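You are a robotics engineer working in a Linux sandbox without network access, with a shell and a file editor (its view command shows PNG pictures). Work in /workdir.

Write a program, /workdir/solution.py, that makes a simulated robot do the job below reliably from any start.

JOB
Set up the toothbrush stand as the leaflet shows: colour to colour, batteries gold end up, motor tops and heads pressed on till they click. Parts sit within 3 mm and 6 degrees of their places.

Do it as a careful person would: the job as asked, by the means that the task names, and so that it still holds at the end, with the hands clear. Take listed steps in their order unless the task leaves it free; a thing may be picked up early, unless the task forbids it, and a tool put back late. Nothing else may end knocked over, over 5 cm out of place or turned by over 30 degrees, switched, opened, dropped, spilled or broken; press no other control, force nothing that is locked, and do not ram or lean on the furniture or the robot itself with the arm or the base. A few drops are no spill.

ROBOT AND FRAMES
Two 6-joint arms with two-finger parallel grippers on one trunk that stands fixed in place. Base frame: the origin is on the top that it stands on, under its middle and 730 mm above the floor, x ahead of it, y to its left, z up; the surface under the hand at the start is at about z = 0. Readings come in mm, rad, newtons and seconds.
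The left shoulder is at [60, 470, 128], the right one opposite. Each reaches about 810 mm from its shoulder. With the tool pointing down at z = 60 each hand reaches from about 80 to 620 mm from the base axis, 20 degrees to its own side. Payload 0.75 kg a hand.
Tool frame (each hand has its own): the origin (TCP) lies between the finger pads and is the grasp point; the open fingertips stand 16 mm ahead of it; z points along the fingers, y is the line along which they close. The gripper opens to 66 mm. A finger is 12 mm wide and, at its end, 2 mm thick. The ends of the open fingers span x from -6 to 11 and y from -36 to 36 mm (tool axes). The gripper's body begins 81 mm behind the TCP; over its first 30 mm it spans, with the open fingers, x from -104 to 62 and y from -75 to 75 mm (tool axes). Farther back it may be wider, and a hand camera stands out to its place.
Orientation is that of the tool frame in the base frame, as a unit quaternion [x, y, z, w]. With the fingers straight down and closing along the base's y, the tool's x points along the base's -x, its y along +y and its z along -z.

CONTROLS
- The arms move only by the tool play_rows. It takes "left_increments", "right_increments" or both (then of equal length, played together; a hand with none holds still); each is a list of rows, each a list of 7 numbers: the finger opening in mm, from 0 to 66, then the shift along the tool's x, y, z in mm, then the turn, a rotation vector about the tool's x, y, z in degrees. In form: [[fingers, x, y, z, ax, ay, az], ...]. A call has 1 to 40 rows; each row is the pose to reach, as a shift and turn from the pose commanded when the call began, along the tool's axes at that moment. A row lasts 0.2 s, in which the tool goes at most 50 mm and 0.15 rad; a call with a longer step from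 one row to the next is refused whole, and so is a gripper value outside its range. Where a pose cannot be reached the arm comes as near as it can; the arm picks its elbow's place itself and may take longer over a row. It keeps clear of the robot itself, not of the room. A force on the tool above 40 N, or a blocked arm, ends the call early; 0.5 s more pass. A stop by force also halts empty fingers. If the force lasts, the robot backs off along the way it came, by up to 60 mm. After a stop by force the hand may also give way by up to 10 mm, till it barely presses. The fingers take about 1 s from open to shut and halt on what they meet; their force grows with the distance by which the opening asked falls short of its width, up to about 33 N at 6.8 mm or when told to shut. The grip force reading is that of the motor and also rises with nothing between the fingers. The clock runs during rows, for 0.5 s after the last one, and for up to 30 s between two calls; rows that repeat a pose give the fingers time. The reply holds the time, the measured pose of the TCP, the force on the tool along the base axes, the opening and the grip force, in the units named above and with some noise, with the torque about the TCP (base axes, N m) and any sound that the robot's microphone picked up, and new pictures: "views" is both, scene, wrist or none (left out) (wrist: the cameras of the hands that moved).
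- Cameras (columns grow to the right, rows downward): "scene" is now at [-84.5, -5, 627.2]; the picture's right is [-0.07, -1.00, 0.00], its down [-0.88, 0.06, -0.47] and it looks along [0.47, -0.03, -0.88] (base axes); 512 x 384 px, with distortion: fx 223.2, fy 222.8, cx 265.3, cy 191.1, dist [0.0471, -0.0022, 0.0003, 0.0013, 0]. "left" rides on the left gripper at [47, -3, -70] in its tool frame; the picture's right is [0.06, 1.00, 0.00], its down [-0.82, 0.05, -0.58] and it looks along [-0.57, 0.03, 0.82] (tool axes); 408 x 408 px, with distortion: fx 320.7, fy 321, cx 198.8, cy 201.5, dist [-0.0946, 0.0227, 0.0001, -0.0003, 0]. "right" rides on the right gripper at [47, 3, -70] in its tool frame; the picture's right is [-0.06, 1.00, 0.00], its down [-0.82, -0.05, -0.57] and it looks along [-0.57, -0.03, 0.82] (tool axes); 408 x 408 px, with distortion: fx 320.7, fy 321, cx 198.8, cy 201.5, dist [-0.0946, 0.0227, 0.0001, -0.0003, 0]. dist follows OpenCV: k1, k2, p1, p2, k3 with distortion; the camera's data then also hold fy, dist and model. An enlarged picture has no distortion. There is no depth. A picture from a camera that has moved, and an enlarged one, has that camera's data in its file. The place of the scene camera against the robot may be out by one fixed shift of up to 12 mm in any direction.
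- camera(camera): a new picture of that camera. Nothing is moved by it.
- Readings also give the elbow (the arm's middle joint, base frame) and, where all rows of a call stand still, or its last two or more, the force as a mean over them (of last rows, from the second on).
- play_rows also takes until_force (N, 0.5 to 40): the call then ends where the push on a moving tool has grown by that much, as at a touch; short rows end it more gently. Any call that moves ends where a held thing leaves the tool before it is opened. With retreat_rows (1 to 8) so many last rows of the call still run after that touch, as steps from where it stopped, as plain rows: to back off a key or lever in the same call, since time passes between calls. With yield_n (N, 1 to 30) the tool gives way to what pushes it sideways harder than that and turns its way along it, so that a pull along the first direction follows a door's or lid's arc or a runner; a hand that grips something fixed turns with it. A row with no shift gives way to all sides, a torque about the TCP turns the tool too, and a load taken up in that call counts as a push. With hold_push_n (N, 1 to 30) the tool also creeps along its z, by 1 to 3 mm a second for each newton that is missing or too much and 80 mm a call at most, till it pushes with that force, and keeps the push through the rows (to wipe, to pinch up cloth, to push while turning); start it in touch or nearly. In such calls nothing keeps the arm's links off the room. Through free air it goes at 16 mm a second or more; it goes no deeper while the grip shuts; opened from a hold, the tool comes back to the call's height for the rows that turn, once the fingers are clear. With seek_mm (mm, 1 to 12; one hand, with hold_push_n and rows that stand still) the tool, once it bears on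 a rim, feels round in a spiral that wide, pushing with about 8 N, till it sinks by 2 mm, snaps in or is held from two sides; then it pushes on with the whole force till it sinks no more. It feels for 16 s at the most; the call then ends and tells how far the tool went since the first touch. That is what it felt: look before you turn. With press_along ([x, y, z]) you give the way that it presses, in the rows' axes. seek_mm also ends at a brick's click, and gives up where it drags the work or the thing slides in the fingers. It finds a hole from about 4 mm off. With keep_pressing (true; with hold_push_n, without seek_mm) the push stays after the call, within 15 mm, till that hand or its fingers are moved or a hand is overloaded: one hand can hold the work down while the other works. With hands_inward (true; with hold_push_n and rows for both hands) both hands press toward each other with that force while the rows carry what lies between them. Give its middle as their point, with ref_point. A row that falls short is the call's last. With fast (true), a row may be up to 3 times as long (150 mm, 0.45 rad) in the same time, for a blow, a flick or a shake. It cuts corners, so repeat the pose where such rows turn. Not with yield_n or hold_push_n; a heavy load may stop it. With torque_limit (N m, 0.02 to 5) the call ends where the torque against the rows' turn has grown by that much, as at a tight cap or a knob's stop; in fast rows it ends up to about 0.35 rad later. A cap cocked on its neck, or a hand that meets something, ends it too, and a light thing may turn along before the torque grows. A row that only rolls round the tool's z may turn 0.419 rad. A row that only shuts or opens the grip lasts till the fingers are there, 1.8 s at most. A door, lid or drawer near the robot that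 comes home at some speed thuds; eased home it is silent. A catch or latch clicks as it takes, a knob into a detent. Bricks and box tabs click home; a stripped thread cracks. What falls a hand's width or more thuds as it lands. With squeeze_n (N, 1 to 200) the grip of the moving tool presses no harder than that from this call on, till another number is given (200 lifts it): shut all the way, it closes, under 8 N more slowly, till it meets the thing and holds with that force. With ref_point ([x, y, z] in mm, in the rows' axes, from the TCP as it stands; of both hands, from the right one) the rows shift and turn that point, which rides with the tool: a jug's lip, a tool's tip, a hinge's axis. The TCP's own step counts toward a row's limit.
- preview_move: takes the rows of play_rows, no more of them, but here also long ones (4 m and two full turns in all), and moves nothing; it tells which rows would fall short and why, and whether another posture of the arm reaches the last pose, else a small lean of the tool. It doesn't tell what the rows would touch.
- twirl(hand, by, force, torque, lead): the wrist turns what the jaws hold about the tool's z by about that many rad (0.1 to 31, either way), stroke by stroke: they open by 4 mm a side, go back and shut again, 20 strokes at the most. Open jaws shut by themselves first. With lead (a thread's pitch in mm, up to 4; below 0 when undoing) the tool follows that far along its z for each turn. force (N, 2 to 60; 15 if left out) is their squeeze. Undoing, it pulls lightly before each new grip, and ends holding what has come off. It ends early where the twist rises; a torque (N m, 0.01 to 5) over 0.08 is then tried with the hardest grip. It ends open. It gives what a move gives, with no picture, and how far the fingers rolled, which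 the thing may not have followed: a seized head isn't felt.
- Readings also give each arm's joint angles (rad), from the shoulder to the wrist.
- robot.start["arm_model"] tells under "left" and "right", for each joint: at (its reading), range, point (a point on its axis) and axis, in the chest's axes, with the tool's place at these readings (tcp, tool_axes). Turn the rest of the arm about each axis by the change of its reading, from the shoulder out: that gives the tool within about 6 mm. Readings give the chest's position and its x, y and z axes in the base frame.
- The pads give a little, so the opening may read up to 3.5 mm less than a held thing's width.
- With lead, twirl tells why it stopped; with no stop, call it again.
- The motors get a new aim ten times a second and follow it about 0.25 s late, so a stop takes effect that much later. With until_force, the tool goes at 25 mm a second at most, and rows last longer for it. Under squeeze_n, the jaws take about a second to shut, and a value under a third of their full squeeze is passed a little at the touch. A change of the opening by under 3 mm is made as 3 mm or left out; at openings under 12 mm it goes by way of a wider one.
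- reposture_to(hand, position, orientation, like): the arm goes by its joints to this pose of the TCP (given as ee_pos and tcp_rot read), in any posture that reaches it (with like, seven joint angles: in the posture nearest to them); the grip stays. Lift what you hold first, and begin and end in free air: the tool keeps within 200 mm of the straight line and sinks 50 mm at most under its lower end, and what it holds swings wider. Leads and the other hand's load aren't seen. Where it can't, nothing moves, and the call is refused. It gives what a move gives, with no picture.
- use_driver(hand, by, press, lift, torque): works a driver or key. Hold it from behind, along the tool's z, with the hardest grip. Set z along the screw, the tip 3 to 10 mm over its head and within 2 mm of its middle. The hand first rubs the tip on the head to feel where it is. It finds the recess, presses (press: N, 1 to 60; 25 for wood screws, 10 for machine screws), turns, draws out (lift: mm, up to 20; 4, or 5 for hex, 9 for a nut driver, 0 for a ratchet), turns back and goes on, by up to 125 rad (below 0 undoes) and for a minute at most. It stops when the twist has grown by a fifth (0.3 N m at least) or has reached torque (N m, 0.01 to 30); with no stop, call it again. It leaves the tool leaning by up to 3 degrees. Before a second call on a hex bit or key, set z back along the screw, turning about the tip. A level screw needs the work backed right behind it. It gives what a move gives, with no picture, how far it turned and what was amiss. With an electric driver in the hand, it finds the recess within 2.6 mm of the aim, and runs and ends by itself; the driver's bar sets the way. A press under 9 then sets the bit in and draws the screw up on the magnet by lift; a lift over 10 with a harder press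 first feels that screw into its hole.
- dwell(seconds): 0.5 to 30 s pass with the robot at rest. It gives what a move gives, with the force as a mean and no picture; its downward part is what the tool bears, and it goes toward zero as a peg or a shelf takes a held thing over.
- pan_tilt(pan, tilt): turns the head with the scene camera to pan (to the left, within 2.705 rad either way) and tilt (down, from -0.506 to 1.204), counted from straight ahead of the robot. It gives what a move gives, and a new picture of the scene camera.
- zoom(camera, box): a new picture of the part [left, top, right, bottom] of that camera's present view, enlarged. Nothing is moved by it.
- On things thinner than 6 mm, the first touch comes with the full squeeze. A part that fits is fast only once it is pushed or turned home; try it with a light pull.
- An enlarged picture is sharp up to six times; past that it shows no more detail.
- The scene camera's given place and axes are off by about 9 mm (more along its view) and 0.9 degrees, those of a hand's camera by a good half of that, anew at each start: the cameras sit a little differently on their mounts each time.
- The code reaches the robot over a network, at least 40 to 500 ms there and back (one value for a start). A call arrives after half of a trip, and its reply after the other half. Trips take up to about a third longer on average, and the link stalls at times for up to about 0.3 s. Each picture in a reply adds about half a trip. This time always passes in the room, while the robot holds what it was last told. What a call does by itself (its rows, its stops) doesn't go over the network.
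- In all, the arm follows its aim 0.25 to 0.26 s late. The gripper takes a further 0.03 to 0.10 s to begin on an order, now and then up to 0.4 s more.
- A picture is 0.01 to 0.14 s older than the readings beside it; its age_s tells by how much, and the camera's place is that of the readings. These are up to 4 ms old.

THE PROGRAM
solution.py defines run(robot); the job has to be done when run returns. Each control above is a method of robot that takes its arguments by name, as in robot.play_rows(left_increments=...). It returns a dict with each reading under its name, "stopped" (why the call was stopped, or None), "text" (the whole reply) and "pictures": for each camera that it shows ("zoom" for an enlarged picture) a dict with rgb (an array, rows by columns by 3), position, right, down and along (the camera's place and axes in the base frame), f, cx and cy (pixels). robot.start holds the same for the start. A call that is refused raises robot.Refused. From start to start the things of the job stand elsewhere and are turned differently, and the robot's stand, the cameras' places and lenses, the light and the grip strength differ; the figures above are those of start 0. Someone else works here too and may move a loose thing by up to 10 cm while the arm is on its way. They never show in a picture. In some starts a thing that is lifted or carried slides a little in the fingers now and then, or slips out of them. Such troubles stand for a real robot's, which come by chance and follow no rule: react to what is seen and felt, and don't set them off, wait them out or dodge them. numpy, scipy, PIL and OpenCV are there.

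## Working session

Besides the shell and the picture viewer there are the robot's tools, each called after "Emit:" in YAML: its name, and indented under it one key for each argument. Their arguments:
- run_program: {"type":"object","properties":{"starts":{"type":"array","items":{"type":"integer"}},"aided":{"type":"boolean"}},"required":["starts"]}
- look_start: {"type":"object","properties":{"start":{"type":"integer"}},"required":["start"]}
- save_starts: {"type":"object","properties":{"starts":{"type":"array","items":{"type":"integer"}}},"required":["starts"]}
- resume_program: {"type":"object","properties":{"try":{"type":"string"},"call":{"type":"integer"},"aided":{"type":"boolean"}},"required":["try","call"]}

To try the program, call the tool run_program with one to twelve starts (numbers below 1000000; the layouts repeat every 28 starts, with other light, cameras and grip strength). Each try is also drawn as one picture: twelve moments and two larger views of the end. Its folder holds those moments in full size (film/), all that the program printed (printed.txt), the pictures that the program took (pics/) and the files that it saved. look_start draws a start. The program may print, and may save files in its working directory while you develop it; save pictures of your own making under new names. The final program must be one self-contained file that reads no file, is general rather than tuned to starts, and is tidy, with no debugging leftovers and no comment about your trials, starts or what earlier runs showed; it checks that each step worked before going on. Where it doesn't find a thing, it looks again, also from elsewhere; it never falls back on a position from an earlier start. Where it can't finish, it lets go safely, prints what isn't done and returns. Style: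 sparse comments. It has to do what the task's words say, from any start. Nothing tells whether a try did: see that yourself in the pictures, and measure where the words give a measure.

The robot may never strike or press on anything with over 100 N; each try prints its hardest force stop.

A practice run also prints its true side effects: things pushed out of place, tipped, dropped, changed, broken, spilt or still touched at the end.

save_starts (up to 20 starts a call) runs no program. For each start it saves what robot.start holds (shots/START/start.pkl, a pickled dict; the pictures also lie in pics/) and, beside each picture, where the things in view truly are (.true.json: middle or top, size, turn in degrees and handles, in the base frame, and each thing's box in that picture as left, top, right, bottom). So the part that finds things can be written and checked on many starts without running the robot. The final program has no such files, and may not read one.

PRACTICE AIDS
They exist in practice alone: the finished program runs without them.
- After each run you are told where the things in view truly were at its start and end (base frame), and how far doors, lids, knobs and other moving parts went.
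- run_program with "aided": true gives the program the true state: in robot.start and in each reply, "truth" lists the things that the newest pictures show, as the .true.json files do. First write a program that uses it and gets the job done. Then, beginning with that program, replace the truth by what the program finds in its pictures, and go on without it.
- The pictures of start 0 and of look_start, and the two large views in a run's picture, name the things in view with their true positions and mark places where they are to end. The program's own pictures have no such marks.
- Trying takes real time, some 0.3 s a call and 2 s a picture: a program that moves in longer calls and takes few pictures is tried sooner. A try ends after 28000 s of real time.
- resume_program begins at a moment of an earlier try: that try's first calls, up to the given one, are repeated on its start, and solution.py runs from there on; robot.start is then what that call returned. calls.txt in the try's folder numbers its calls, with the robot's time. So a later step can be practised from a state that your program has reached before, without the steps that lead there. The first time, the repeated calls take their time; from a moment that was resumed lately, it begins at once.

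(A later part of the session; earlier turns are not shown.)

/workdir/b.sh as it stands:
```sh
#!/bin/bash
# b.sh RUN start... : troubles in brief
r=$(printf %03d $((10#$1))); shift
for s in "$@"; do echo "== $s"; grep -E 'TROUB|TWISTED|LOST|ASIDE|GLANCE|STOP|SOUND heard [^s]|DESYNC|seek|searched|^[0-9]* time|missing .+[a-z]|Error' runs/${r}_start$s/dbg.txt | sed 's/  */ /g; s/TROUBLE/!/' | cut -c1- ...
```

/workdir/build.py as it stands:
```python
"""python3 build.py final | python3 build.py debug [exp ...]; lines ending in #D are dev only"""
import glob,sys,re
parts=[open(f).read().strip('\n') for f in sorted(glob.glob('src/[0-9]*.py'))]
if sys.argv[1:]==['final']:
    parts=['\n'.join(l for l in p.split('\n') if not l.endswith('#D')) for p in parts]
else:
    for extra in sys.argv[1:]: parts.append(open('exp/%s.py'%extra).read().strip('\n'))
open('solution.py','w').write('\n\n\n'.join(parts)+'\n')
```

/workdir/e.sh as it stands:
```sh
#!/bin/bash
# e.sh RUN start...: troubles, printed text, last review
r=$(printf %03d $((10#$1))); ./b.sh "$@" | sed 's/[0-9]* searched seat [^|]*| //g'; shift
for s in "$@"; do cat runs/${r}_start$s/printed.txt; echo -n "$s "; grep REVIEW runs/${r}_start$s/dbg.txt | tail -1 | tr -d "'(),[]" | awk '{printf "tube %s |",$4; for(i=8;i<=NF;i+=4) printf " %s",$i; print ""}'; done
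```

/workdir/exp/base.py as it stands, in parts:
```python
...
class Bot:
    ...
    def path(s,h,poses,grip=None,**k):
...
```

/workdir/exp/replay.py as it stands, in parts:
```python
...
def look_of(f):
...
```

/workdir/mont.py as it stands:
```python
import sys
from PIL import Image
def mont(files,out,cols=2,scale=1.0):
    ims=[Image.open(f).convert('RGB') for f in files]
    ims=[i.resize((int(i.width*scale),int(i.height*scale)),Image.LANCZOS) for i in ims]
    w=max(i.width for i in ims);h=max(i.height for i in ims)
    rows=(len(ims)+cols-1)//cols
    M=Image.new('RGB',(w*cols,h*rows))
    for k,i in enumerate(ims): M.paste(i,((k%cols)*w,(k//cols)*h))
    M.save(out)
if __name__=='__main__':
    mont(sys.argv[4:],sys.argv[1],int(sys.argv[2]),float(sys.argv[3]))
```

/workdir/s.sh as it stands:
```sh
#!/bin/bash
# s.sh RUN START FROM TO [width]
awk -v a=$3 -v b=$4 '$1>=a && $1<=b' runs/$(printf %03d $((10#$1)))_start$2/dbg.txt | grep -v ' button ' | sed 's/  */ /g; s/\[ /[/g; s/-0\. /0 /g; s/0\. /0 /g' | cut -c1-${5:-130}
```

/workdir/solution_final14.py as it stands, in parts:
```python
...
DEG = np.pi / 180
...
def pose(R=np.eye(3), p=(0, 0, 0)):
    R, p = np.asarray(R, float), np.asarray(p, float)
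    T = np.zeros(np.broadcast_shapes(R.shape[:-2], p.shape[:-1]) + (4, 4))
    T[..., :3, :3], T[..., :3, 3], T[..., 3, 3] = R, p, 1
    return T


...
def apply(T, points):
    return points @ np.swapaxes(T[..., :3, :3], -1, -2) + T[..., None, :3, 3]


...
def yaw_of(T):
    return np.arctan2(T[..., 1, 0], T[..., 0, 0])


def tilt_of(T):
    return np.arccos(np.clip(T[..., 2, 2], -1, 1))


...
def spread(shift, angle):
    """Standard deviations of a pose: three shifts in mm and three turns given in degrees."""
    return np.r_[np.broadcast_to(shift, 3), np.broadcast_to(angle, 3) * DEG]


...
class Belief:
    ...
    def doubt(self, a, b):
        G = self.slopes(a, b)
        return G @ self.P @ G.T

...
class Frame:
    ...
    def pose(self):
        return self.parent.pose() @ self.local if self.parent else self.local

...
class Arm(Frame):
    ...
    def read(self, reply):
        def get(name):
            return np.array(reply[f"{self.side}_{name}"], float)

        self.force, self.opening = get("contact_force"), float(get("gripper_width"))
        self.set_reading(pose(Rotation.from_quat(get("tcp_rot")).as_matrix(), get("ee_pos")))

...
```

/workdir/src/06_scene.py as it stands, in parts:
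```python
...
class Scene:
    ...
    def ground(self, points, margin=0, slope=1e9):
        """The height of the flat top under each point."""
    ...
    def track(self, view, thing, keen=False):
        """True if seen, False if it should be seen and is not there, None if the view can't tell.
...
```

```bash
cd /workdir && cat > /tmp/t.py <<'EOF'
exec(open('exp/state.py').read())
keep=Scene.lay_flat
import re
fs=[]
for d in sorted(glob.glob('runs/05[012]_start*')+glob.glob('runs/049_start*')):
    if not os.path.exists(d+'/dbg.txt'): continue
    L=open(d+'/dbg.txt').read().split('\n'); cur=None; last=None
    for l in L:
        m=re.match(r'\d+ plan (.*?) cost',l)
        if m: cur=m.group(1)
        m=re.match(r'\d+\s+v(\d+) ',l)
        if m: last=int(m.group(1))
        if ' closed ' in l and cur=='battery': fs.append((d+'/l%03d.pkl'%last,l))
for f,l in fs:
    out=[]
    for use in (0,1):
        Scene.lay_flat=keep if use else (lambda *a:None)
        sc,v,t=look_of(f)
        if abs(tilt_of(t.pose())-np.pi/2)>.5: break
        r=sc.track(v,t); T=t.pose()
        e=apply(T,np.array([[0,0,0],[0,0,50.]])); out.append((r,e[:,2]-7-sc.ground(e.mean(0)[None],4)[0],e.mean(0)))
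    if out: print(f[5:],l,'|',*out[0],'|',*out[1])
EOF
sed -i '1a import os' /tmp/t.py; python3 /tmp/t.py
```

```text
049_start50/l082.pkl 270 closed 12.7 want 14.0 | True [-0.01  0.75] [199.64 470.26   7.37] | True [-0.01  0.75] [199.64 470.26   7.37]
051_start106/l078.pkl 245 closed 12.9 want 14.0 | True [-0.23  2.  ] [197.59 472.91   7.89] | True [0.09 0.11] [197.5  473.18   7.1 ]
051_start106/l086.pkl 266 closed 12.9 want 14.0 | True [-0.27  0.34] [297.21 411.34  15.03] | True [-0.27  0.34] [297.21 411.34  15.03]
051_start22/l064.pkl 209 closed 0.0 want 14.0 | True [10.65  6.13] [199.42 472.37  15.39] | True [0.1  0.01] [193.12 473.45   7.06]
051_start22/l076.pkl 259 closed 12.5 want 14.0 | True [0.1  0.47] [258.66 374.63  15.29] | True [0.1  0.47] [258.66 374.63  15.29]
051_start22/l094.pkl 309 closed 12.7 want 14.0 | None [-0.58  0.85] [197.47 472.39   7.13] | None [-0.58  0.85] [197.47 472.39   7.13]
051_start22/l107.pkl 341 closed 12.7 want 14.0 | True [-0.02  0.57] [286.86 414.29  15.28] | True [-0.02  0.57] [286.86 414.29  15.28]
052_start134/l073.pkl 244 closed 12.7 want 14.0 | True [-0.53 -0.25] [263.   420.3   14.61] | True [-0.53 -0.25] [263.   420.3   14.61]
052_start134/l084.pkl 271 closed 0.0 want 14.0 | True [13.1  5.1] [201.12 470.35  16.1 ] | True [0.08 0.03] [197.52 473.33   7.06]
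052_start134/l089.pkl 302 closed 12.7 want 14.0 | True [-0.72  0.27] [197.58 473.7    6.78] | True [-0.72  0.27] [197.58 473.7    6.78]
052_start134/l097.pkl 323 closed 12.7 want 14.0 | True [-0.18 -0.1 ] [297.94 409.49  14.86] | True [-0.18 -0.1 ] [297.94 409.49  14.86]
052_start162/l085.pkl 265 closed 12.8 want 14.0 | True [-0.62  0.07] [200.85 472.54   6.72] | True [-0.62  0.07] [200.85 472.54   6.72]
052_start162/l095.pkl 292 closed 12.8 want 14.0 | True [-0.3   0.39] [295.26 414.08  15.05] | True [-0.3   0.39] [295.26 414.08  15.05]
052_start78/l084.pkl 274 closed 12.5 want 14.0 | True [0.28 0.7 ] [195.96 470.13   7.49] | True [0.28 0.7 ] [195.96 470.13   7.49]
052_start78/l093.pkl 297 closed 12.7 want 14.0 | True [-0.06 -0.02] [295.67 413.55  14.96] | True [-0.06 -0.02] [295.67 413.55  14.96]
```

```bash
cd /workdir && python3 lint.py; python3 build.py debug e8 && cp -r src src_bak16
```

```text
2837 lines; comments 29 ; lengths >100: 0 >110: 0 >120: 0
unused arg rate _
unused arg slopes self
```

Emit:
run_program:
  starts: [190,218,56,93,99,132]

```text
start 190: the program ran to its end; ended at 1292 s after 849 calls; force stops 0; side effects: none; picture: runs/053_start190/film.png
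truly, at the start (base frame, mm): red brush handle middle [279.0, 307.0, 47.0], turned -90.0 degrees; black brush battery middle [281.0, 402.0, 33.0], turned -148.0 degrees; yellow brush handle middle [353.0, 412.0, 47.0], turned -65.0 degrees; black brush battery middle [325.0, 330.0, 33.0], turned 76.0 degrees; green brush handle middle [318.0, 249.0, 47.0], turned 0.0 degrees; black brush battery middle [208.0, 473.0, 7.0], turned 0.0 degrees; blue brush handle middle [280.0, 441.0, 47.0], turned 171.0 degrees; black brush battery middle [409.0, 364.0, 25.0], turned -36.0 degrees; orange rinse beaker middle [387.0, 275.0, 46.0], turned 153.0 degrees; teal toothpaste tube middle [389.0, -144.0, 63.0], turned -113.0 degrees; red motor top middle [311.0, -111.0, 21.0], turned -47.0 degrees; red brush head middle [213.0, -261.0, 41.0], turned -90.0 degrees; yellow motor top middle [327.0, -261.0, 21.0], turned 52.0 degrees; yellow brush head middle [213.0, -207.0, 41.0], turned -90.0 degrees; green motor top middle [370.0, -78.0, 21.0], turned 83.0 degrees; green brush head middle [213.0, -153.0, 41.0], turned -90.0 degrees
truly, at the end (base frame, mm): red brush handle middle [241.0, 161.0, 55.0], turned -93.0 degrees; black brush battery middle [241.0, 162.0, 83.0], turned -149.0 degrees; yellow brush handle middle [241.0, 107.0, 55.0], turned -92.0 degrees; black brush battery middle [240.0, 107.0, 83.0], turned 65.0 degrees; green brush handle middle [241.0, 53.0, 55.0], turned -90.0 degrees; blue brush handle middle [241.0, -1.0, 55.0], turned -89.0 degrees; black brush battery middle [240.0, 53.0, 83.0], turned -34.0 degrees; orange rinse beaker middle [303.0, 133.0, 54.0], turned 153.0 degrees; teal toothpaste tube middle [302.0, 26.0, 71.0], turned -90.0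 degrees; red motor top middle [241.0, 161.0, 124.0], turned -109.0 degrees; red brush head middle [239.0, 161.0, 171.0], turned -89.0 degrees; yellow motor top middle [241.0, 107.0, 124.0], turned -128.0 degrees; yellow brush head middle [239.0, 107.0, 171.0], turned -88.0 degrees; green motor top middle [241.0, 53.0, 124.0], turned 5.0 degrees; green brush head middle [239.0, 53.0, 172.0], turned -88.0 degrees; blue motor top middle [241.0, -1.0, 124.0], turned 30.0 degrees

start 218: the program ran to its end; ended at 1489 s after 789 calls; force stops 0; side effects: none; picture: runs/053_start218/film.png
truly, at the start (base frame, mm): red brush handle middle [279.0, 307.0, 47.0], turned -90.0 degrees; black brush battery middle [280.0, 402.0, 33.0], turned -148.0 degrees; yellow brush handle middle [352.0, 412.0, 47.0], turned -65.0 degrees; black brush battery middle [325.0, 330.0, 33.0], turned 76.0 degrees; green brush handle middle [318.0, 249.0, 47.0], turned 0.0 degrees; black brush battery middle [208.0, 473.0, 7.0], turned 0.0 degrees; blue brush handle middle [280.0, 441.0, 47.0], turned 171.0 degrees; black brush battery middle [409.0, 364.0, 25.0], turned -36.0 degrees; orange rinse beaker middle [387.0, 275.0, 46.0], turned 153.0 degrees; teal toothpaste tube middle [389.0, -144.0, 63.0], turned -113.0 degrees; red motor top middle [311.0, -111.0, 21.0], turned -47.0 degrees; red brush head middle [213.0, -261.0, 41.0], turned -90.0 degrees; yellow motor top middle [327.0, -261.0, 21.0], turned 52.0 degrees; yellow brush head middle [213.0, -207.0, 41.0], turned -90.0 degrees; green motor top middle [370.0, -78.0, 21.0], turned 83.0 degrees; green brush head middle [213.0, -153.0, 41.0], turned -90.0 degrees
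truly, at the end (base frame, mm): red brush handle middle [241.0, 161.0, 55.0], turned -91.0 degrees; yellow brush handle middle [241.0, 107.0, 55.0], turned -92.0 degrees; black brush battery middle [241.0, 53.0, 83.0], turned 65.0 degrees; green brush handle middle [241.0, 53.0, 55.0], turned -88.0 degrees; black brush battery middle [208.0, 473.0, 7.0], turned 0.0 degrees; blue brush handle middle [241.0, -1.0, 55.0], turned -88.0 degrees; black brush battery middle [241.0, 108.0, 83.0], turned -50.0 degrees; orange rinse beaker middle [302.0, 135.0, 54.0], turned 141.0 degrees; teal toothpaste tube middle [303.0, 27.0, 71.0], turned -89.0 degrees; red motor top middle [241.0, 161.0, 124.0], turned -66.0 degrees; red brush head middle [239.0, 161.0, 171.0], turned -87.0 degrees; yellow motor top middle [241.0, 107.0, 124.0], turned -128.0 degrees; yellow brush head middle [239.0, 107.0, 171.0], turned -89.0 degrees; green motor top middle [241.0, 53.0, 124.0], turned 14.0 degrees; green brush head middle [240.0, 53.0, 171.0], turned -87.0 degrees; blue motor top middle [241.0, -1.0, 124.0], turned -60.0 degrees

start 56: the program ran to its end; ended at 1250 s after 757 calls; force stops 0; side effects: none; picture: runs/053_start56/film.png
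truly, at the start (base frame, mm): red brush handle middle [258.0, 306.0, 47.0], turned 178.0 degrees; black brush battery middle [202.0, 382.0, 7.0], turned -1.0 degrees; yellow brush handle middle [331.0, 290.0, 47.0], turned -147.0 degrees; black brush battery middle [275.0, 260.0, 33.0], turned -32.0 degrees; green brush handle middle [213.0, 186.0, 47.0], turned 67.0 degrees; black brush battery middle [325.0, 330.0, 33.0], turned 66.0 degrees; blue brush handle middle [292.0, 205.0, 47.0], turned -122.0 degrees; black brush battery middle [249.0, 123.0, 25.0], turned 148.0 degrees; orange rinse beaker middle [355.0, 210.0, 46.0], turned -90.0 degrees; teal toothpaste tube middle [291.0, -271.0, 63.0], turned 25.0 degrees; red motor top middle [404.0, -286.0, 13.0], turned -48.0 degrees; red brush head middle [199.0, -362.0, 41.0], turned -93.0 degrees; yellow motor top middle [330.0, -143.0, 13.0], turned 106.0 degrees; yellow brush head middle [201.0, -308.0, 41.0], turned -93.0 degrees; green motor top middle [402.0, -168.0, 13.0], turned 104.0 degrees; green brush head middle [204.0, -254.0, 41.0], turned -93.0 degrees
truly, at the end (base frame, mm): red brush handle middle [241.0, 61.0, 55.0], turned -89.0 degrees; yellow brush handle middle [241.0, 7.0, 55.0], turned -89.0 degrees; black brush battery middle [241.0, 7.0, 83.0], turned -24.0 degrees; green brush handle middle [241.0, -47.0, 55.0], turned -90.0 degrees; blue brush handle middle [241.0, -101.0, 55.0], turned -89.0 degrees; orange rinse beaker middle [302.0, 35.0, 54.0], turned -104.0 degrees; teal toothpaste tube middle [303.0, -75.0, 71.0], turned -90.0 degrees; red motor top middle [241.0, 61.0, 124.0], turned -136.0 degrees; red brush head middle [239.0, 61.0, 171.0], turned -91.0 degrees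; yellow motor top middle [241.0, 7.0, 124.0], turned 151.0 degrees; yellow brush head middle [239.0, 7.0, 171.0], turned -90.0 degrees; green motor top middle [241.0, -47.0, 124.0], turned 9.0 degrees; green brush head middle [239.0, -47.0, 171.0], turned -91.0 degrees; blue motor top middle [241.0, -101.0, 124.0], turned -93.0 degrees; blue brush head middle [239.0, -101.0, 171.0], turned -89.0 degrees; brush head board middle [274.0, -284.0, 11.0], turned -93.0 degrees

start 93: the program ran to its end; ended at 1536 s after 828 calls; force stops 0; side effects: none; picture: runs/053_start93/film.png
truly, at the start (base frame, mm): red brush handle middle [345.0, 503.0, 47.0], turned -178.0 degrees; black brush battery middle [292.0, 586.0, 7.0], turned 180.0 degrees; yellow brush handle middle [291.0, 511.0, 47.0], turned -149.0 degrees; black brush battery middle [389.0, 478.0, 33.0], turned -115.0 degrees; green brush handle middle [504.0, 493.0, 13.0], turned 95.0 degrees; black brush battery middle [265.0, 467.0, 33.0], turned -69.0 degrees; blue brush handle middle [377.0, 548.0, 47.0], turned 151.0 degrees; black brush battery middle [440.0, 360.0, 33.0], turned 85.0 degrees; orange rinse beaker middle [405.0, 410.0, 46.0], turned -90.0 degrees; teal toothpaste tube middle [455.0, -71.0, 55.0], turned -40.0 degrees; red motor top middle [216.0, -57.0, 21.0], turned -91.0 degrees; red brush head middle [255.0, -157.0, 41.0], turned -89.0 degrees; yellow motor top middle [342.0, -131.0, 21.0], turned 108.0 degrees; yellow brush head middle [254.0, -103.0, 41.0], turned -89.0 degrees; green motor top middle [386.0, -44.0, 21.0], turned 25.0 degrees; green brush head middle [253.0, -49.0, 41.0], turned -89.0 degrees
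truly, at the end (base frame, mm): red brush handle middle [291.0, 261.0, 55.0], turned -90.0 degrees; black brush battery middle [291.0, 99.0, 83.0], turned -156.0 degrees; yellow brush handle middle [291.0, 207.0, 55.0], turned -91.0 degrees; black brush battery middle [292.0, 153.0, 83.0], turned -109.0 degrees; green brush handle middle [291.0, 153.0, 55.0], turned -90.0 degrees; black brush battery middle [292.0, 207.0, 83.0], turned -76.0 degrees; blue brush handle middle [291.0, 99.0, 55.0], turned -89.0 degrees; black brush battery middle [292.0, 261.0, 83.0], turned 79.0 degrees; orange rinse beaker middle [353.0, 233.0, 54.0], turned -84.0 degrees; teal toothpaste tube middle [352.0, 126.0, 71.0], turned -90.0 degrees; red motor top middle [291.0, 261.0, 124.0], turned 34.0 degrees; red brush head middle [290.0, 261.0, 171.0], turned -90.0 degrees; yellow motor top middle [291.0, 207.0, 124.0], turned -65.0 degrees; yellow brush head middle [290.0, 207.0, 171.0], turned -91.0 degrees; green motor top middle [291.0, 153.0, 124.0], turned -121.0 degrees; green brush head middle [290.0, 153.0, 171.0], turned -89.0 degrees

start 99: the program ran to its end; ended at 1224 s after 772 calls; force stops 0; side effects: none; picture: runs/053_start99/film.png
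truly, at the start (base frame, mm): red brush handle middle [330.0, 313.0, 47.0], turned -90.0 degrees; black brush battery middle [364.0, 408.0, 33.0], turned 86.0 degrees; yellow brush handle middle [312.0, 494.0, 13.0], turned -1.0 degrees; black brush battery middle [265.0, 480.0, 7.0], turned 0.0 degrees; green brush handle middle [422.0, 174.0, 13.0], turned 180.0 degrees; black brush battery middle [399.0, 436.0, 33.0], turned -41.0 degrees; blue brush handle middle [330.0, 367.0, 47.0], turned -90.0 degrees; black brush battery middle [233.0, 240.0, 33.0], turned -67.0 degrees; orange rinse beaker middle [442.0, 354.0, 46.0], turned 75.0 degrees; teal toothpaste tube middle [423.0, -124.0, 63.0], turned -17.0 degrees; red motor top middle [475.0, -184.0, 13.0], turned 12.0 degrees; red brush head middle [263.0, -261.0, 41.0], turned -90.0 degrees; yellow motor top middle [407.0, -290.0, 21.0], turned -19.0 degrees; yellow brush head middle [263.0, -207.0, 41.0], turned -90.0 degrees; green motor top middle [315.0, -77.0, 21.0], turned 135.0 degrees; green brush head middle [263.0, -153.0, 41.0], turned -90.0 degrees
truly, at the end (base frame, mm): red brush handle middle [291.0, 161.0, 55.0], turned -90.0 degrees; black brush battery middle [292.0, 107.0, 83.0], turned 87.0 degrees; yellow brush handle middle [291.0, 107.0, 55.0], turned -90.0 degrees; green brush handle middle [291.0, 53.0, 55.0], turned -90.0 degrees; black brush battery middle [291.0, 53.0, 83.0], turned -53.0 degrees; blue brush handle middle [291.0, -1.0, 55.0], turned -89.0 degrees; orange rinse beaker middle [353.0, 134.0, 54.0], turned 69.0 degrees; teal toothpaste tube middle [354.0, 27.0, 71.0], turned 93.0 degrees; red motor top middle [291.0, 161.0, 124.0], turned 168.0 degrees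; red brush head middle [290.0, 161.0, 171.0], turned -91.0 degrees; yellow motor top middle [291.0, 107.0, 124.0], turned -156.0 degrees; yellow brush head middle [290.0, 107.0, 171.0], turned -90.0 degrees; green motor top middle [291.0, 53.0, 124.0], turned -93.0 degrees; green brush head middle [290.0, 53.0, 171.0], turned -90.0 degrees; blue motor top middle [291.0, -1.0, 124.0], turned -49.0 degrees; blue brush head middle [289.0, -1.0, 171.0], turned -88.0 degrees

start 132: the program ran to its end; ended at 1201 s after 779 calls; force stops 0; side effects: none; picture: runs/053_start132/film.png
truly, at the start (base frame, mm): red brush handle middle [236.0, 318.0, 47.0], turned -121.0 degrees; black brush battery middle [341.0, 424.0, 33.0], turned 148.0 degrees; yellow brush handle middle [254.0, 429.0, 47.0], turned 20.0 degrees; black brush battery middle [333.0, 383.0, 33.0], turned -19.0 degrees; green brush handle middle [412.0, 191.0, 13.0], turned 3.0 degrees; black brush battery middle [194.0, 337.0, 33.0], turned 1.0 degrees; blue brush handle middle [338.0, 334.0, 47.0], turned -116.0 degrees; black brush battery middle [240.0, 250.0, 33.0], turned 26.0 degrees; orange rinse beaker middle [455.0, 365.0, 26.0], turned 103.0 degrees; teal toothpaste tube middle [355.0, 7.0, 11.0], turned -4.0 degrees; red motor top middle [133.0, -181.0, 13.0], turned 55.0 degrees; red brush head middle [213.0, -261.0, 41.0], turned -90.0 degrees; yellow motor top middle [375.0, -261.0, 21.0], turned 106.0 degrees; yellow brush head middle [213.0, -207.0, 41.0], turned -90.0 degrees; green motor top middle [324.0, -197.0, 21.0], turned -166.0 degrees; green brush head middle [213.0, -153.0, 41.0], turned -90.0 degrees
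truly, at the end (base frame, mm): red brush handle middle [241.0, 161.0, 55.0], turned -91.0 degrees; black brush battery middle [241.0, -1.0, 83.0], turned 148.0 degrees; yellow brush handle middle [241.0, 107.0, 55.0], turned -92.0 degrees; black brush battery middle [241.0, 53.0, 83.0], turned -23.0 degrees; green brush handle middle [241.0, 53.0, 55.0], turned -90.0 degrees; blue brush handle middle [241.0, -1.0, 55.0], turned -90.0 degrees; black brush battery middle [241.0, 161.0, 83.0], turned 17.0 degrees; orange rinse beaker middle [303.0, 134.0, 54.0], turned 122.0 degrees; teal toothpaste tube middle [303.0, 27.0, 71.0], turned 90.0 degrees; red motor top middle [241.0, 161.0, 124.0], turned -163.0 degrees; red brush head middle [239.0, 161.0, 171.0], turned -90.0 degrees; yellow motor top middle [241.0, 107.0, 124.0], turned -71.0 degrees; yellow brush head middle [239.0, 107.0, 171.0], turned -91.0 degrees; green motor top middle [241.0, 53.0, 124.0], turned -152.0 degrees; green brush head middle [239.0, 53.0, 171.0], turned -91.0 degrees; blue motor top middle [241.0, -1.0, 124.0], turned -138.0 degrees
```

```bash
cd /workdir; ./e.sh 53 190 218 56 93 99 132; grep -n "survey\|seek\|LOST\|battery" runs/053_start218/dbg.txt | cut -c1-150 | head -90
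```

```text
== 190
20 survey 1 missing ['battery'] | 36 seek battery False 8 | (+1) 40 seek battery True 10 | 245 GLANCE battery 81 | 245 ! the battery has been moved | 262 LOST battery | 264 searched True 84 | (+1) 834 TWISTED red handle [1.9 5.4] [-3.4 0.3] | 848 TWISTED yellow handle [-0.8 5. ] [-1.8 3.3] | 849 time 1160 | 
== 218
241 ! no grasp for the battery | 258 LOST battery | 263 ! the battery cannot be made out | 296 ! missed the battery | (+1) 775 TWISTED red handle [0.2 5. ] [-2. 2.7] | 788 TWISTED yellow handle [0.5 5.3] [-1.3 3.1] | 789 time 1221 | 
== 56
81 GLANCE blue head 23 | 81 ! the blue head has been moved | (+1) 757 time 1140 | 
== 93
20 survey 1 missing ['yellow top'] | 30 seek yellow top True 6 | 77 ! nowhere to put the tube | 402 GLANCE red top 131 | 402 ! the red top has been moved | 419 LOST red top | (+1) 828 time 1251 | 
== 99
20 survey 1 missing ['battery'] | 34 seek battery False 7 | (+1) 38 seek battery True 9 | (+1) 772 time 1102 | 
== 132
(+1) 779 time 1102 | 
190 tube 0.1 | 1.9 -0.6 -0.4 1.1 5.4 5.0 0.7 -1.2
218 tube 1.8 | 0.2 0.8 2.4 2.1 5.0 5.3 2.3 0.1
56 tube 0.6 | 1.2 -0.7 -0.2 1.2 0.3 1.0 0.6 1.2
93 tube -0.4 | -0.3 -2.0 0.5 0.6 1.2 0.6 0.7 -0.9
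99 tube 3.1 | 0.4 0.7 0.6 1.3 0.1 1.0 -0.2 0.8
132 tube 0.6 | -0.6 -2.4 0.0 -1.2 1.7 -0.7 -1.5 -1.5
1:20 survey 1 missing []
155:171 ===== battery 269s
156:171 plan battery cost 3.2 left tilt 0 at 42 room 20.0
159:175 plan battery cost 3.2 left tilt 0 at 42 room 20.0
175:191 SET battery [0.4 0.6 0.5 0. ] False
176:191 ===== battery 296s
177:191 plan battery cost 3.2 left tilt 0 at 42 room 20.0
180:195 plan battery cost 3.2 left tilt 0 at 42 room 20.0
200:213 SET battery [0.4 0.6 1.  0. ] False
201:213 ===== battery 329s
202:213 plan battery cost 3.2 left tilt 0 at 42 room 20.0
205:217 plan battery cost 3.2 left tilt 0 at 42 room 20.0
219:233 SET battery [0.3 0.  0.8 0. ] False
220:233 ===== battery 357s
222:235 HEMMED IN battery
223:235 plan battery cost 4.1 left tilt 133 at 19 room 3.2
226:239 HEMMED IN battery
227:239 plan battery cost 0.8 left tilt 125 at 27 room 7.6
230:241 TROUBLE no grasp for the battery
239:258 LOST battery
240:258 survey 81 missing []
241:258 ===== battery 393s
242:258 plan battery cost 9.0 left tilt -40 at 47 room 4.0
245:261 plan battery cost 9.3 left tilt -40 at 47 room 3.3
248:263 TROUBLE the battery cannot be made out
257:280 survey 84 missing []
258:280 ===== battery 424s
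259:280 HEMMED IN battery
260:280 plan battery cost 1.7 right tilt 0 at 49 room 8.0
263:283 HEMMED IN battery
264:283 plan battery cost 8.2 left tilt 0 at 49 room 1.5
267:286 HEMMED IN battery
268:286 plan battery cost 9.1 left tilt -1 at 49 room 1.4
275:296 TROUBLE missed the battery
284:313 survey 90 missing []
285:313 ===== battery 470s
449:499 survey 144 missing []
706:725 survey 215 missing []
822:789 end battery set [236.4  -3.9  81.7] tilt 4.2 yaw -93.4
823:789 end battery set [237.4 158.3  82.6] tilt 0.2 yaw -239.6
824:789 end battery set [237.6 104.5  83.4] tilt 0.4 yaw 60.2
825:789 end battery set [238.7  50.6  83. ] tilt 0.4 yaw -266.9
```

```bash
cd /workdir && ./s.sh 53 218 233 345 170; cat v.py; python3 v.py 53:218 76 77 78 79 80 82 83 85 86 87 88 89
```

```text
233 v77 True d [0.8 -0.5 -2. -0.1 -0.8 0 ] cam 0.4 n10 
233 SET battery [0.3 0 0.8 0 ] False
233 ===== battery 357s
235 v78 True d [-1.9 0.6 -2.5 0.2 0.8 1.7] cam 2.3 n1 
235 HEMMED IN battery
235 plan battery cost 4.1 left tilt 133 at 19 room 3.2
235 hover at 45
239 v79 True d [-6.7 9.2 -4.6 6.8 3.9 0.2] cam 0.4 n1 
239 HEMMED IN battery
239 plan battery cost 0.8 left tilt 125 at 27 room 7.6
239 hover at 45
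241 v80 True d [11.8 -4.6 8.7 -2.2 -10 -16.7] cam 5.5 n1 
241 TROUBLE no grasp for the battery
258 LOST battery
258 survey 81 missing []
258 ===== battery 393s
258 plan battery cost 9.0 left tilt -40 at 47 room 4.0
258 hover at 45
261 v82 None d [-1.9 3.8 -3.9 0.7 0.5 0.4] cam 4.7 n7 
261 plan battery cost 9.3 left tilt -40 at 47 room 3.3
261 hover at 45
263 v83 None d [-0.1 -0.1 0.1 0 -0.1 0 ] cam 0.2 n6 
263 TROUBLE the battery cannot be made out
280 survey 84 missing []
280 ===== battery 424s
280 HEMMED IN battery
280 plan battery cost 1.7 right tilt 0 at 49 room 8.0
280 hover at 45
283 v85 True d [3.3 0.1 -6.8 -0.3 0 0.5] cam 3.9 n7 
283 HEMMED IN battery
283 plan battery cost 8.2 left tilt 0 at 49 room 1.5
283 hover at 45
286 v86 None d [-0.6 0.3 0 0 0.1 -0.2] cam 0.4 n8 
286 HEMMED IN battery
286 plan battery cost 9.1 left tilt -1 at 49 room 1.4
286 hover at 45
288 v87 None d [0.1 -0.1 -0.2 -0.1 0 0.1] cam 0.2 n5 
290 v88 None d [-0.3 -0.2 -0.5 -0.1 0 0 ] cam 0.7 n4 
292 v89 None d [-0.4 -0.1 -0.5 -0.1 0 -0.1] cam 0.6 n3 
294 at grasp [0 0.5 -0.1 -0.1 0 -0.2]
295 closed 0.0 want 14.0
296 TROUBLE missed the battery
313 survey 90 missing []
313 ===== battery 470s
313 ===== yellow top 475s
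315 v91 True d [1.2 -0.6 1.2 0 -0.4 0.3] cam 1.5 n3 
315 plan yellow top cost 7.3 right tilt -40 at 14 room 5.2
315 hover at 45
318 v92 True d [0.9 1.5 -0.6 0.2 -0.4 0.3] cam 1.7 n2 
318 plan yellow top cost 7.4 right tilt -40 at 14 room 5.1
318 hover at 45
320 v93 True d [-1.1 -3. -1.3 1. -0.6 0.1] cam 3.8 n1 
322 v94 True d [0.6 0.8 -0.1 0.1 -0.1 -0.1] cam 1.0 n1 
322 at grasp [1. -0.8 0.6 0 -0.1 0 ]
323 closed 25.2 want 26.0
325 v95 True d [0.1 -0.4 0.6 0.5 0.7 0 ] cam 0.0 n1 
325 goes to 0 [237.8 105. 92.8] left 4.5
327 v96 True d [0 0 -0.1 0 0.3 0 ] cam 3.8 n7 
329 v97 True d [0.1 0.2 0.2 -0.3 0.2 0 ] cam 0.1 n7 
329 hover [0 0.5 20.8 -0.2 0.2 0 ]
330 entered [0.2 -1.6 12.3 -0.7 0.4 -0.1] [-0.8 3.3 6.8]
331 down [0.1 -0.3 0.9 -0.3 0.2 -0.2] [-1.1 0.5 4.6]
332 press 6 [0 0.2 0.7 0 -0.3 0.1] [1.6 7.9 9.7]
333 press 10 [0.3 -0.4 0.3 0 -0.2 0.2] [1.1 6.3 13.8]
334 SOUND heard snap
334 press 14 [1.3 -0.4 0.8 -0.1 0 0.1] [1.6 6.2 16.1]
337 v98 True d [0.9 -1.2 3.5 -0.5 -0.3 0.1] cam 3.2 n8 
337 SET yellow top [0.1 -0.3 0.1 0 ] True
337 ===== green top 516s
339 v99 True d [-0.1 -0.2 0.1 -0.4 -0.5 0.6] cam 0.5 n3 
339 plan green top cost 7.9 left tilt 50 at 12 room 5.6
339 hover at 45
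343 v100 True d [0.5 -1.1 0 0 -0.1 0.1] cam 1.1 n3 
343 plan green top cost 7.8 left tilt 50 at 12 room 5.8
343 hover at 45
345 v101 True d [0 0.2 -0.1 0.1 -0.1 0 ] cam 0.1 n2 
import sys,glob
from mont import mont
d=glob.glob('runs/%03d_*'%int(sys.argv[1].split(':')[0])+(sys.argv[1].split(':')[1] if ':' in sys.argv[1] else ''))[0]
fs=['%s/v%03d.jpg'%(d,int(a)) for a in sys.argv[2:]]
mont(fs,'/tmp/a.png',min(len(fs),4 if len(fs)!=6 else 3),1)
```

View /tmp/a.png

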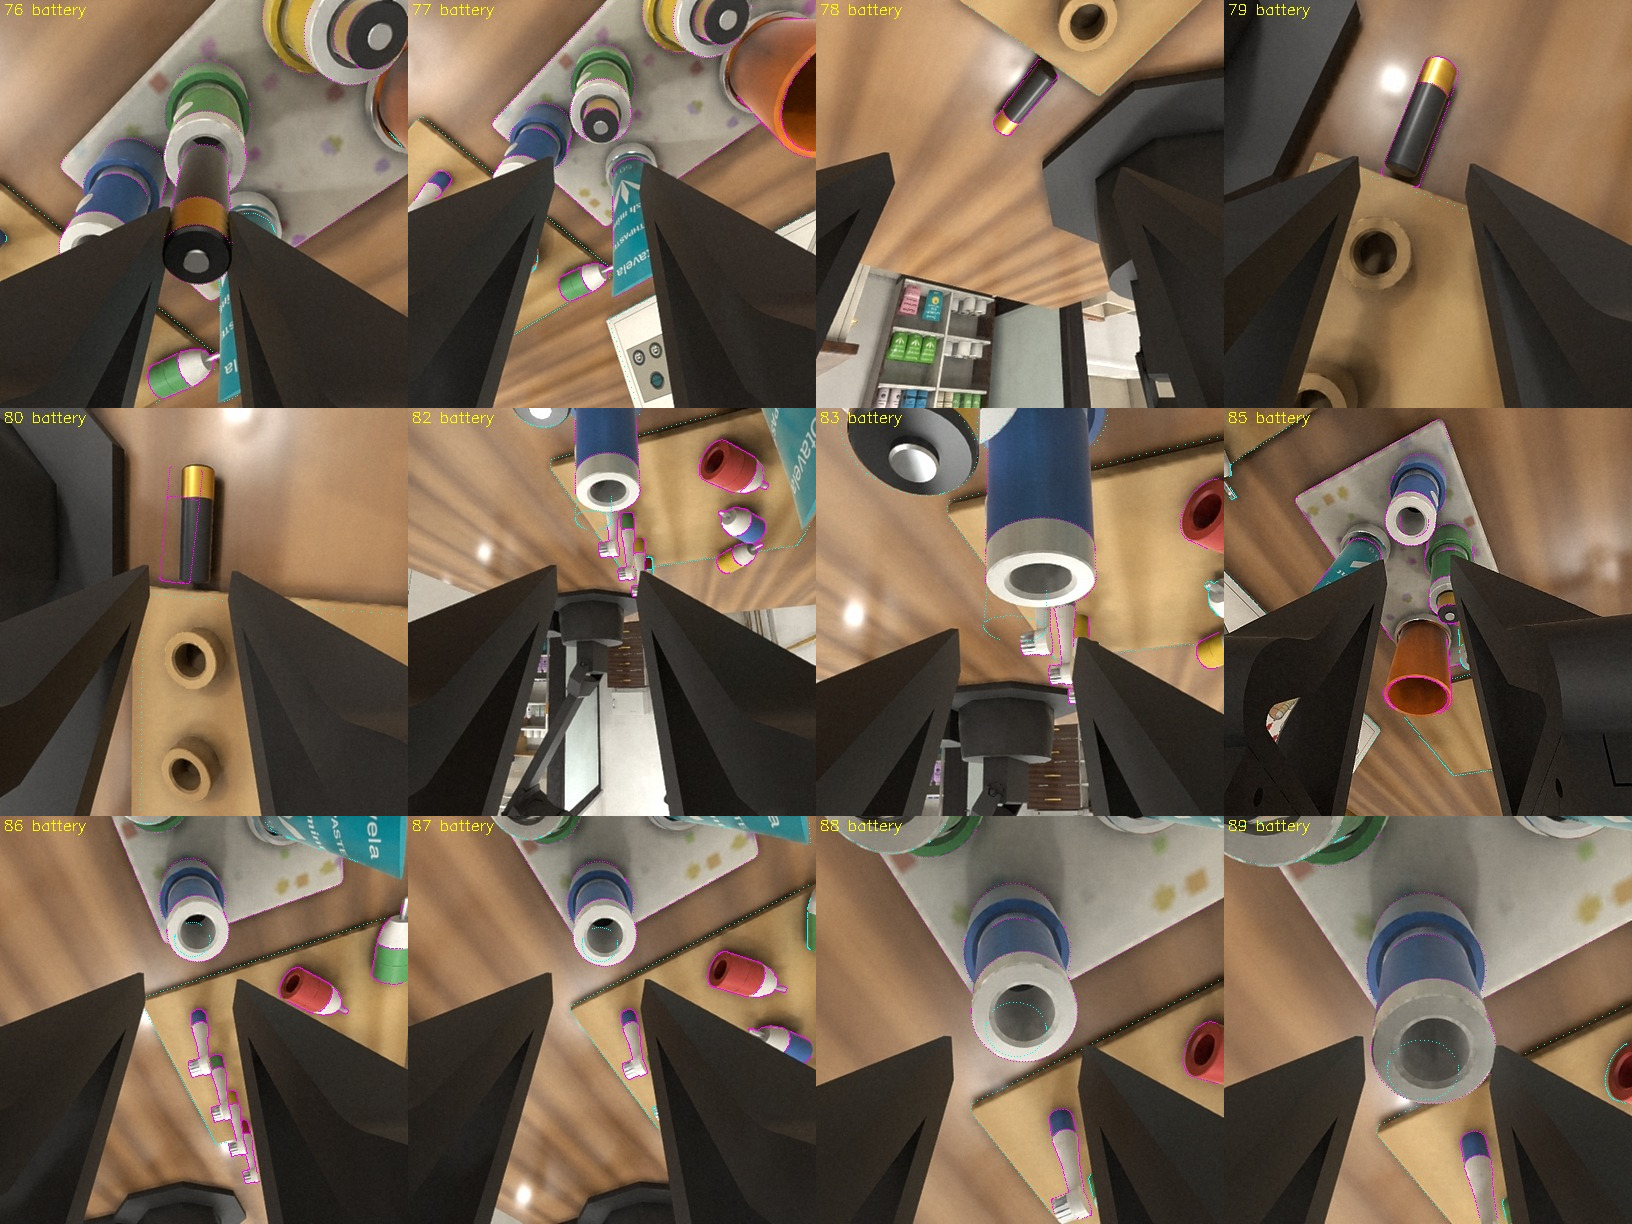

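```bash
cd /workdir && cat > /tmp/t.py <<'EOF'
exec(open('exp/state.py').read())
keep=Scene.lay_flat; kag=Scene.keep_above_ground
def show(tag,sc,t):
    T=t.pose(); e=apply(T,np.array([[0,0,0],[0,0,50.]])); P=sc.belief.doubt(sc.base,t); print('   ',tag,e[0],e[1],'ground',sc.ground(e,0), 'sd',np.sqrt(np.diag(P))/spread(1,1))
def lf(s,c,r):
    show('pre lay',s,c); keep(s,c,r); show('post lay',s,c)
def ka(s,c,r):
    show('pre kag',s,c); kag(s,c,r)
Scene.lay_flat=lf; Scene.keep_above_ground=ka
for n in (78,79,80):
    sc,v,t=look_of('runs/053_start218/l%03d.pkl'%n); print(n); show('before',sc,t)
    b=sc.boards[0]; print('   board',b.pose()[:3,3],yaw_of(b.pose())/DEG, b.shape.blocks[0])
    print(sc.track(v,t,True))
EOF
python3 /tmp/t.py; sed -n 296,328p src/06_scene.py
```

```text
78
    before [202.44 445.58   6.72] [201.19 495.57   6.82] ground [0. 0.] sd [4.32 1.58 2.64 1.06 1.28 2.28]
   board [279.49 332.24  -0.29] 0.7618554062647769 ('box', array([0., 0., 4.]), array([110., 110.,   4.]))
    pre kag [204.41 443.39   8.7 ] [202.4  493.29   6.4 ] ground [0. 0.] sd [1.21 1.15 1.04 0.68 0.76 1.66]
    pre lay [204.61 443.03   9.28] [202.61 492.93   6.99] ground [0. 0.] sd [0.77 0.72 0.54 0.68 0.76 1.64]
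    post lay [204.49 443.61   7.13] [202.55 493.57   7.1 ] ground [0. 0.] sd [ 2.76  1.5   0.47  3.43  6.81 13.13]
True
79
    before [202.65 444.94   7.14] [200.81 494.91   7.12] ground [0. 0.] sd [ 4.03  2.22  2.7   3.52  6.93 13.07]
   board [279.46 332.21  -0.29] 0.7645322339447239 ('box', array([0., 0., 4.]), array([110., 110.,   4.]))
    pre kag [205.18 440.75  21.09] [202.76 490.25  14.47] ground [8. 0.] sd [ 0.86  1.19  0.84  0.68  0.6  11.51]
    pre lay [205.18 440.75  21.09] [202.76 490.25  14.47] ground [8. 0.] sd [ 0.86  1.19  0.84  0.68  0.6  11.51]
    post lay [205.18 440.75  21.09] [202.76 490.25  14.47] ground [8. 0.] sd [ 0.86  1.19  0.84  0.68  0.6  11.51]
True
80
    before [204.99 440.78  21.52] [202.51 490.26  14.76] ground [8. 0.] sd [ 2.23  1.55  1.79  0.76  0.65 11.63]
   board [279.46 332.19  -0.29] 0.7646092413900298 ('box', array([0., 0., 4.]), array([110., 110.,   4.]))
    pre kag [207.6  444.28  19.37] [204.68 493.9   13.97] ground [0. 0.] sd [1.17 0.56 0.35 0.44 0.56 9.56]
    pre lay [207.6  444.28  19.37] [204.68 493.9   13.97] ground [0. 0.] sd [1.17 0.56 0.35 0.44 0.56 9.56]
    post lay [186.3  448.47   7.24] [191.05 498.24   6.77] ground [0. 0.] sd [ 3.47  5.9   2.19  2.13  6.1  16.83]
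True

    def observe(self, view, target=None):
        """Follows the things in the view, the surest first. Returns the outcome for each."""
        eye = view.camera.pose()[:3, 3]

        def rank(thing):
            far = np.linalg.norm(point(thing.pose(), thing.shape.middle) - eye)
            return thing is not self.stand, thing.kind == "battery", far / thing.shape.radius

        things = sorted(self.known([self.leaflet] + self.boards), key=rank)
        return {thing: self.track(view, thing, thing is target) for thing in things}

    def read_front(self, view, part, others):
        """Measures where round a part its button or bristles are, or notes where they are not."""
        T = inverse(view.camera.pose()) @ part.pose()
        eye = inverse(T)[:3, 3] - EZ * BUTTON_Z
        size = view.f / np.linalg.norm(eye) * np.hypot(*unit(eye)[:2])
        if size < 0.5:
            return
        score = (button_scores if part.kind == "handle" else tuft_scores)(view, part, T, others)
        best = score.argmax()
        part.unseen &= score > -0.3
        half_hidden = not (score[best - 12] and score[best - 348])
        if half_hidden or score[best] < 0.3:
            return
        angle = best - 180 + np.average(wrap(np.arange(360) - best, 360),
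                                        weights=np.maximum(score - 0.85 * score[best], 0))
        sigma = (2.7 + 0.7 / size - 2 * unit(eye[:2]) @ CIRCLE[best, :2]) / score[best] * DEG
        sigma *= 0.7 if part.kind == "head" else 0.9
        measured = T @ flat(0, 0, angle * DEG)
        if part.shape.is_round:
            part.local = part.local @ inverse(T) @ measured
            part.loosen(spread(0, [0, 0, 20]))
```

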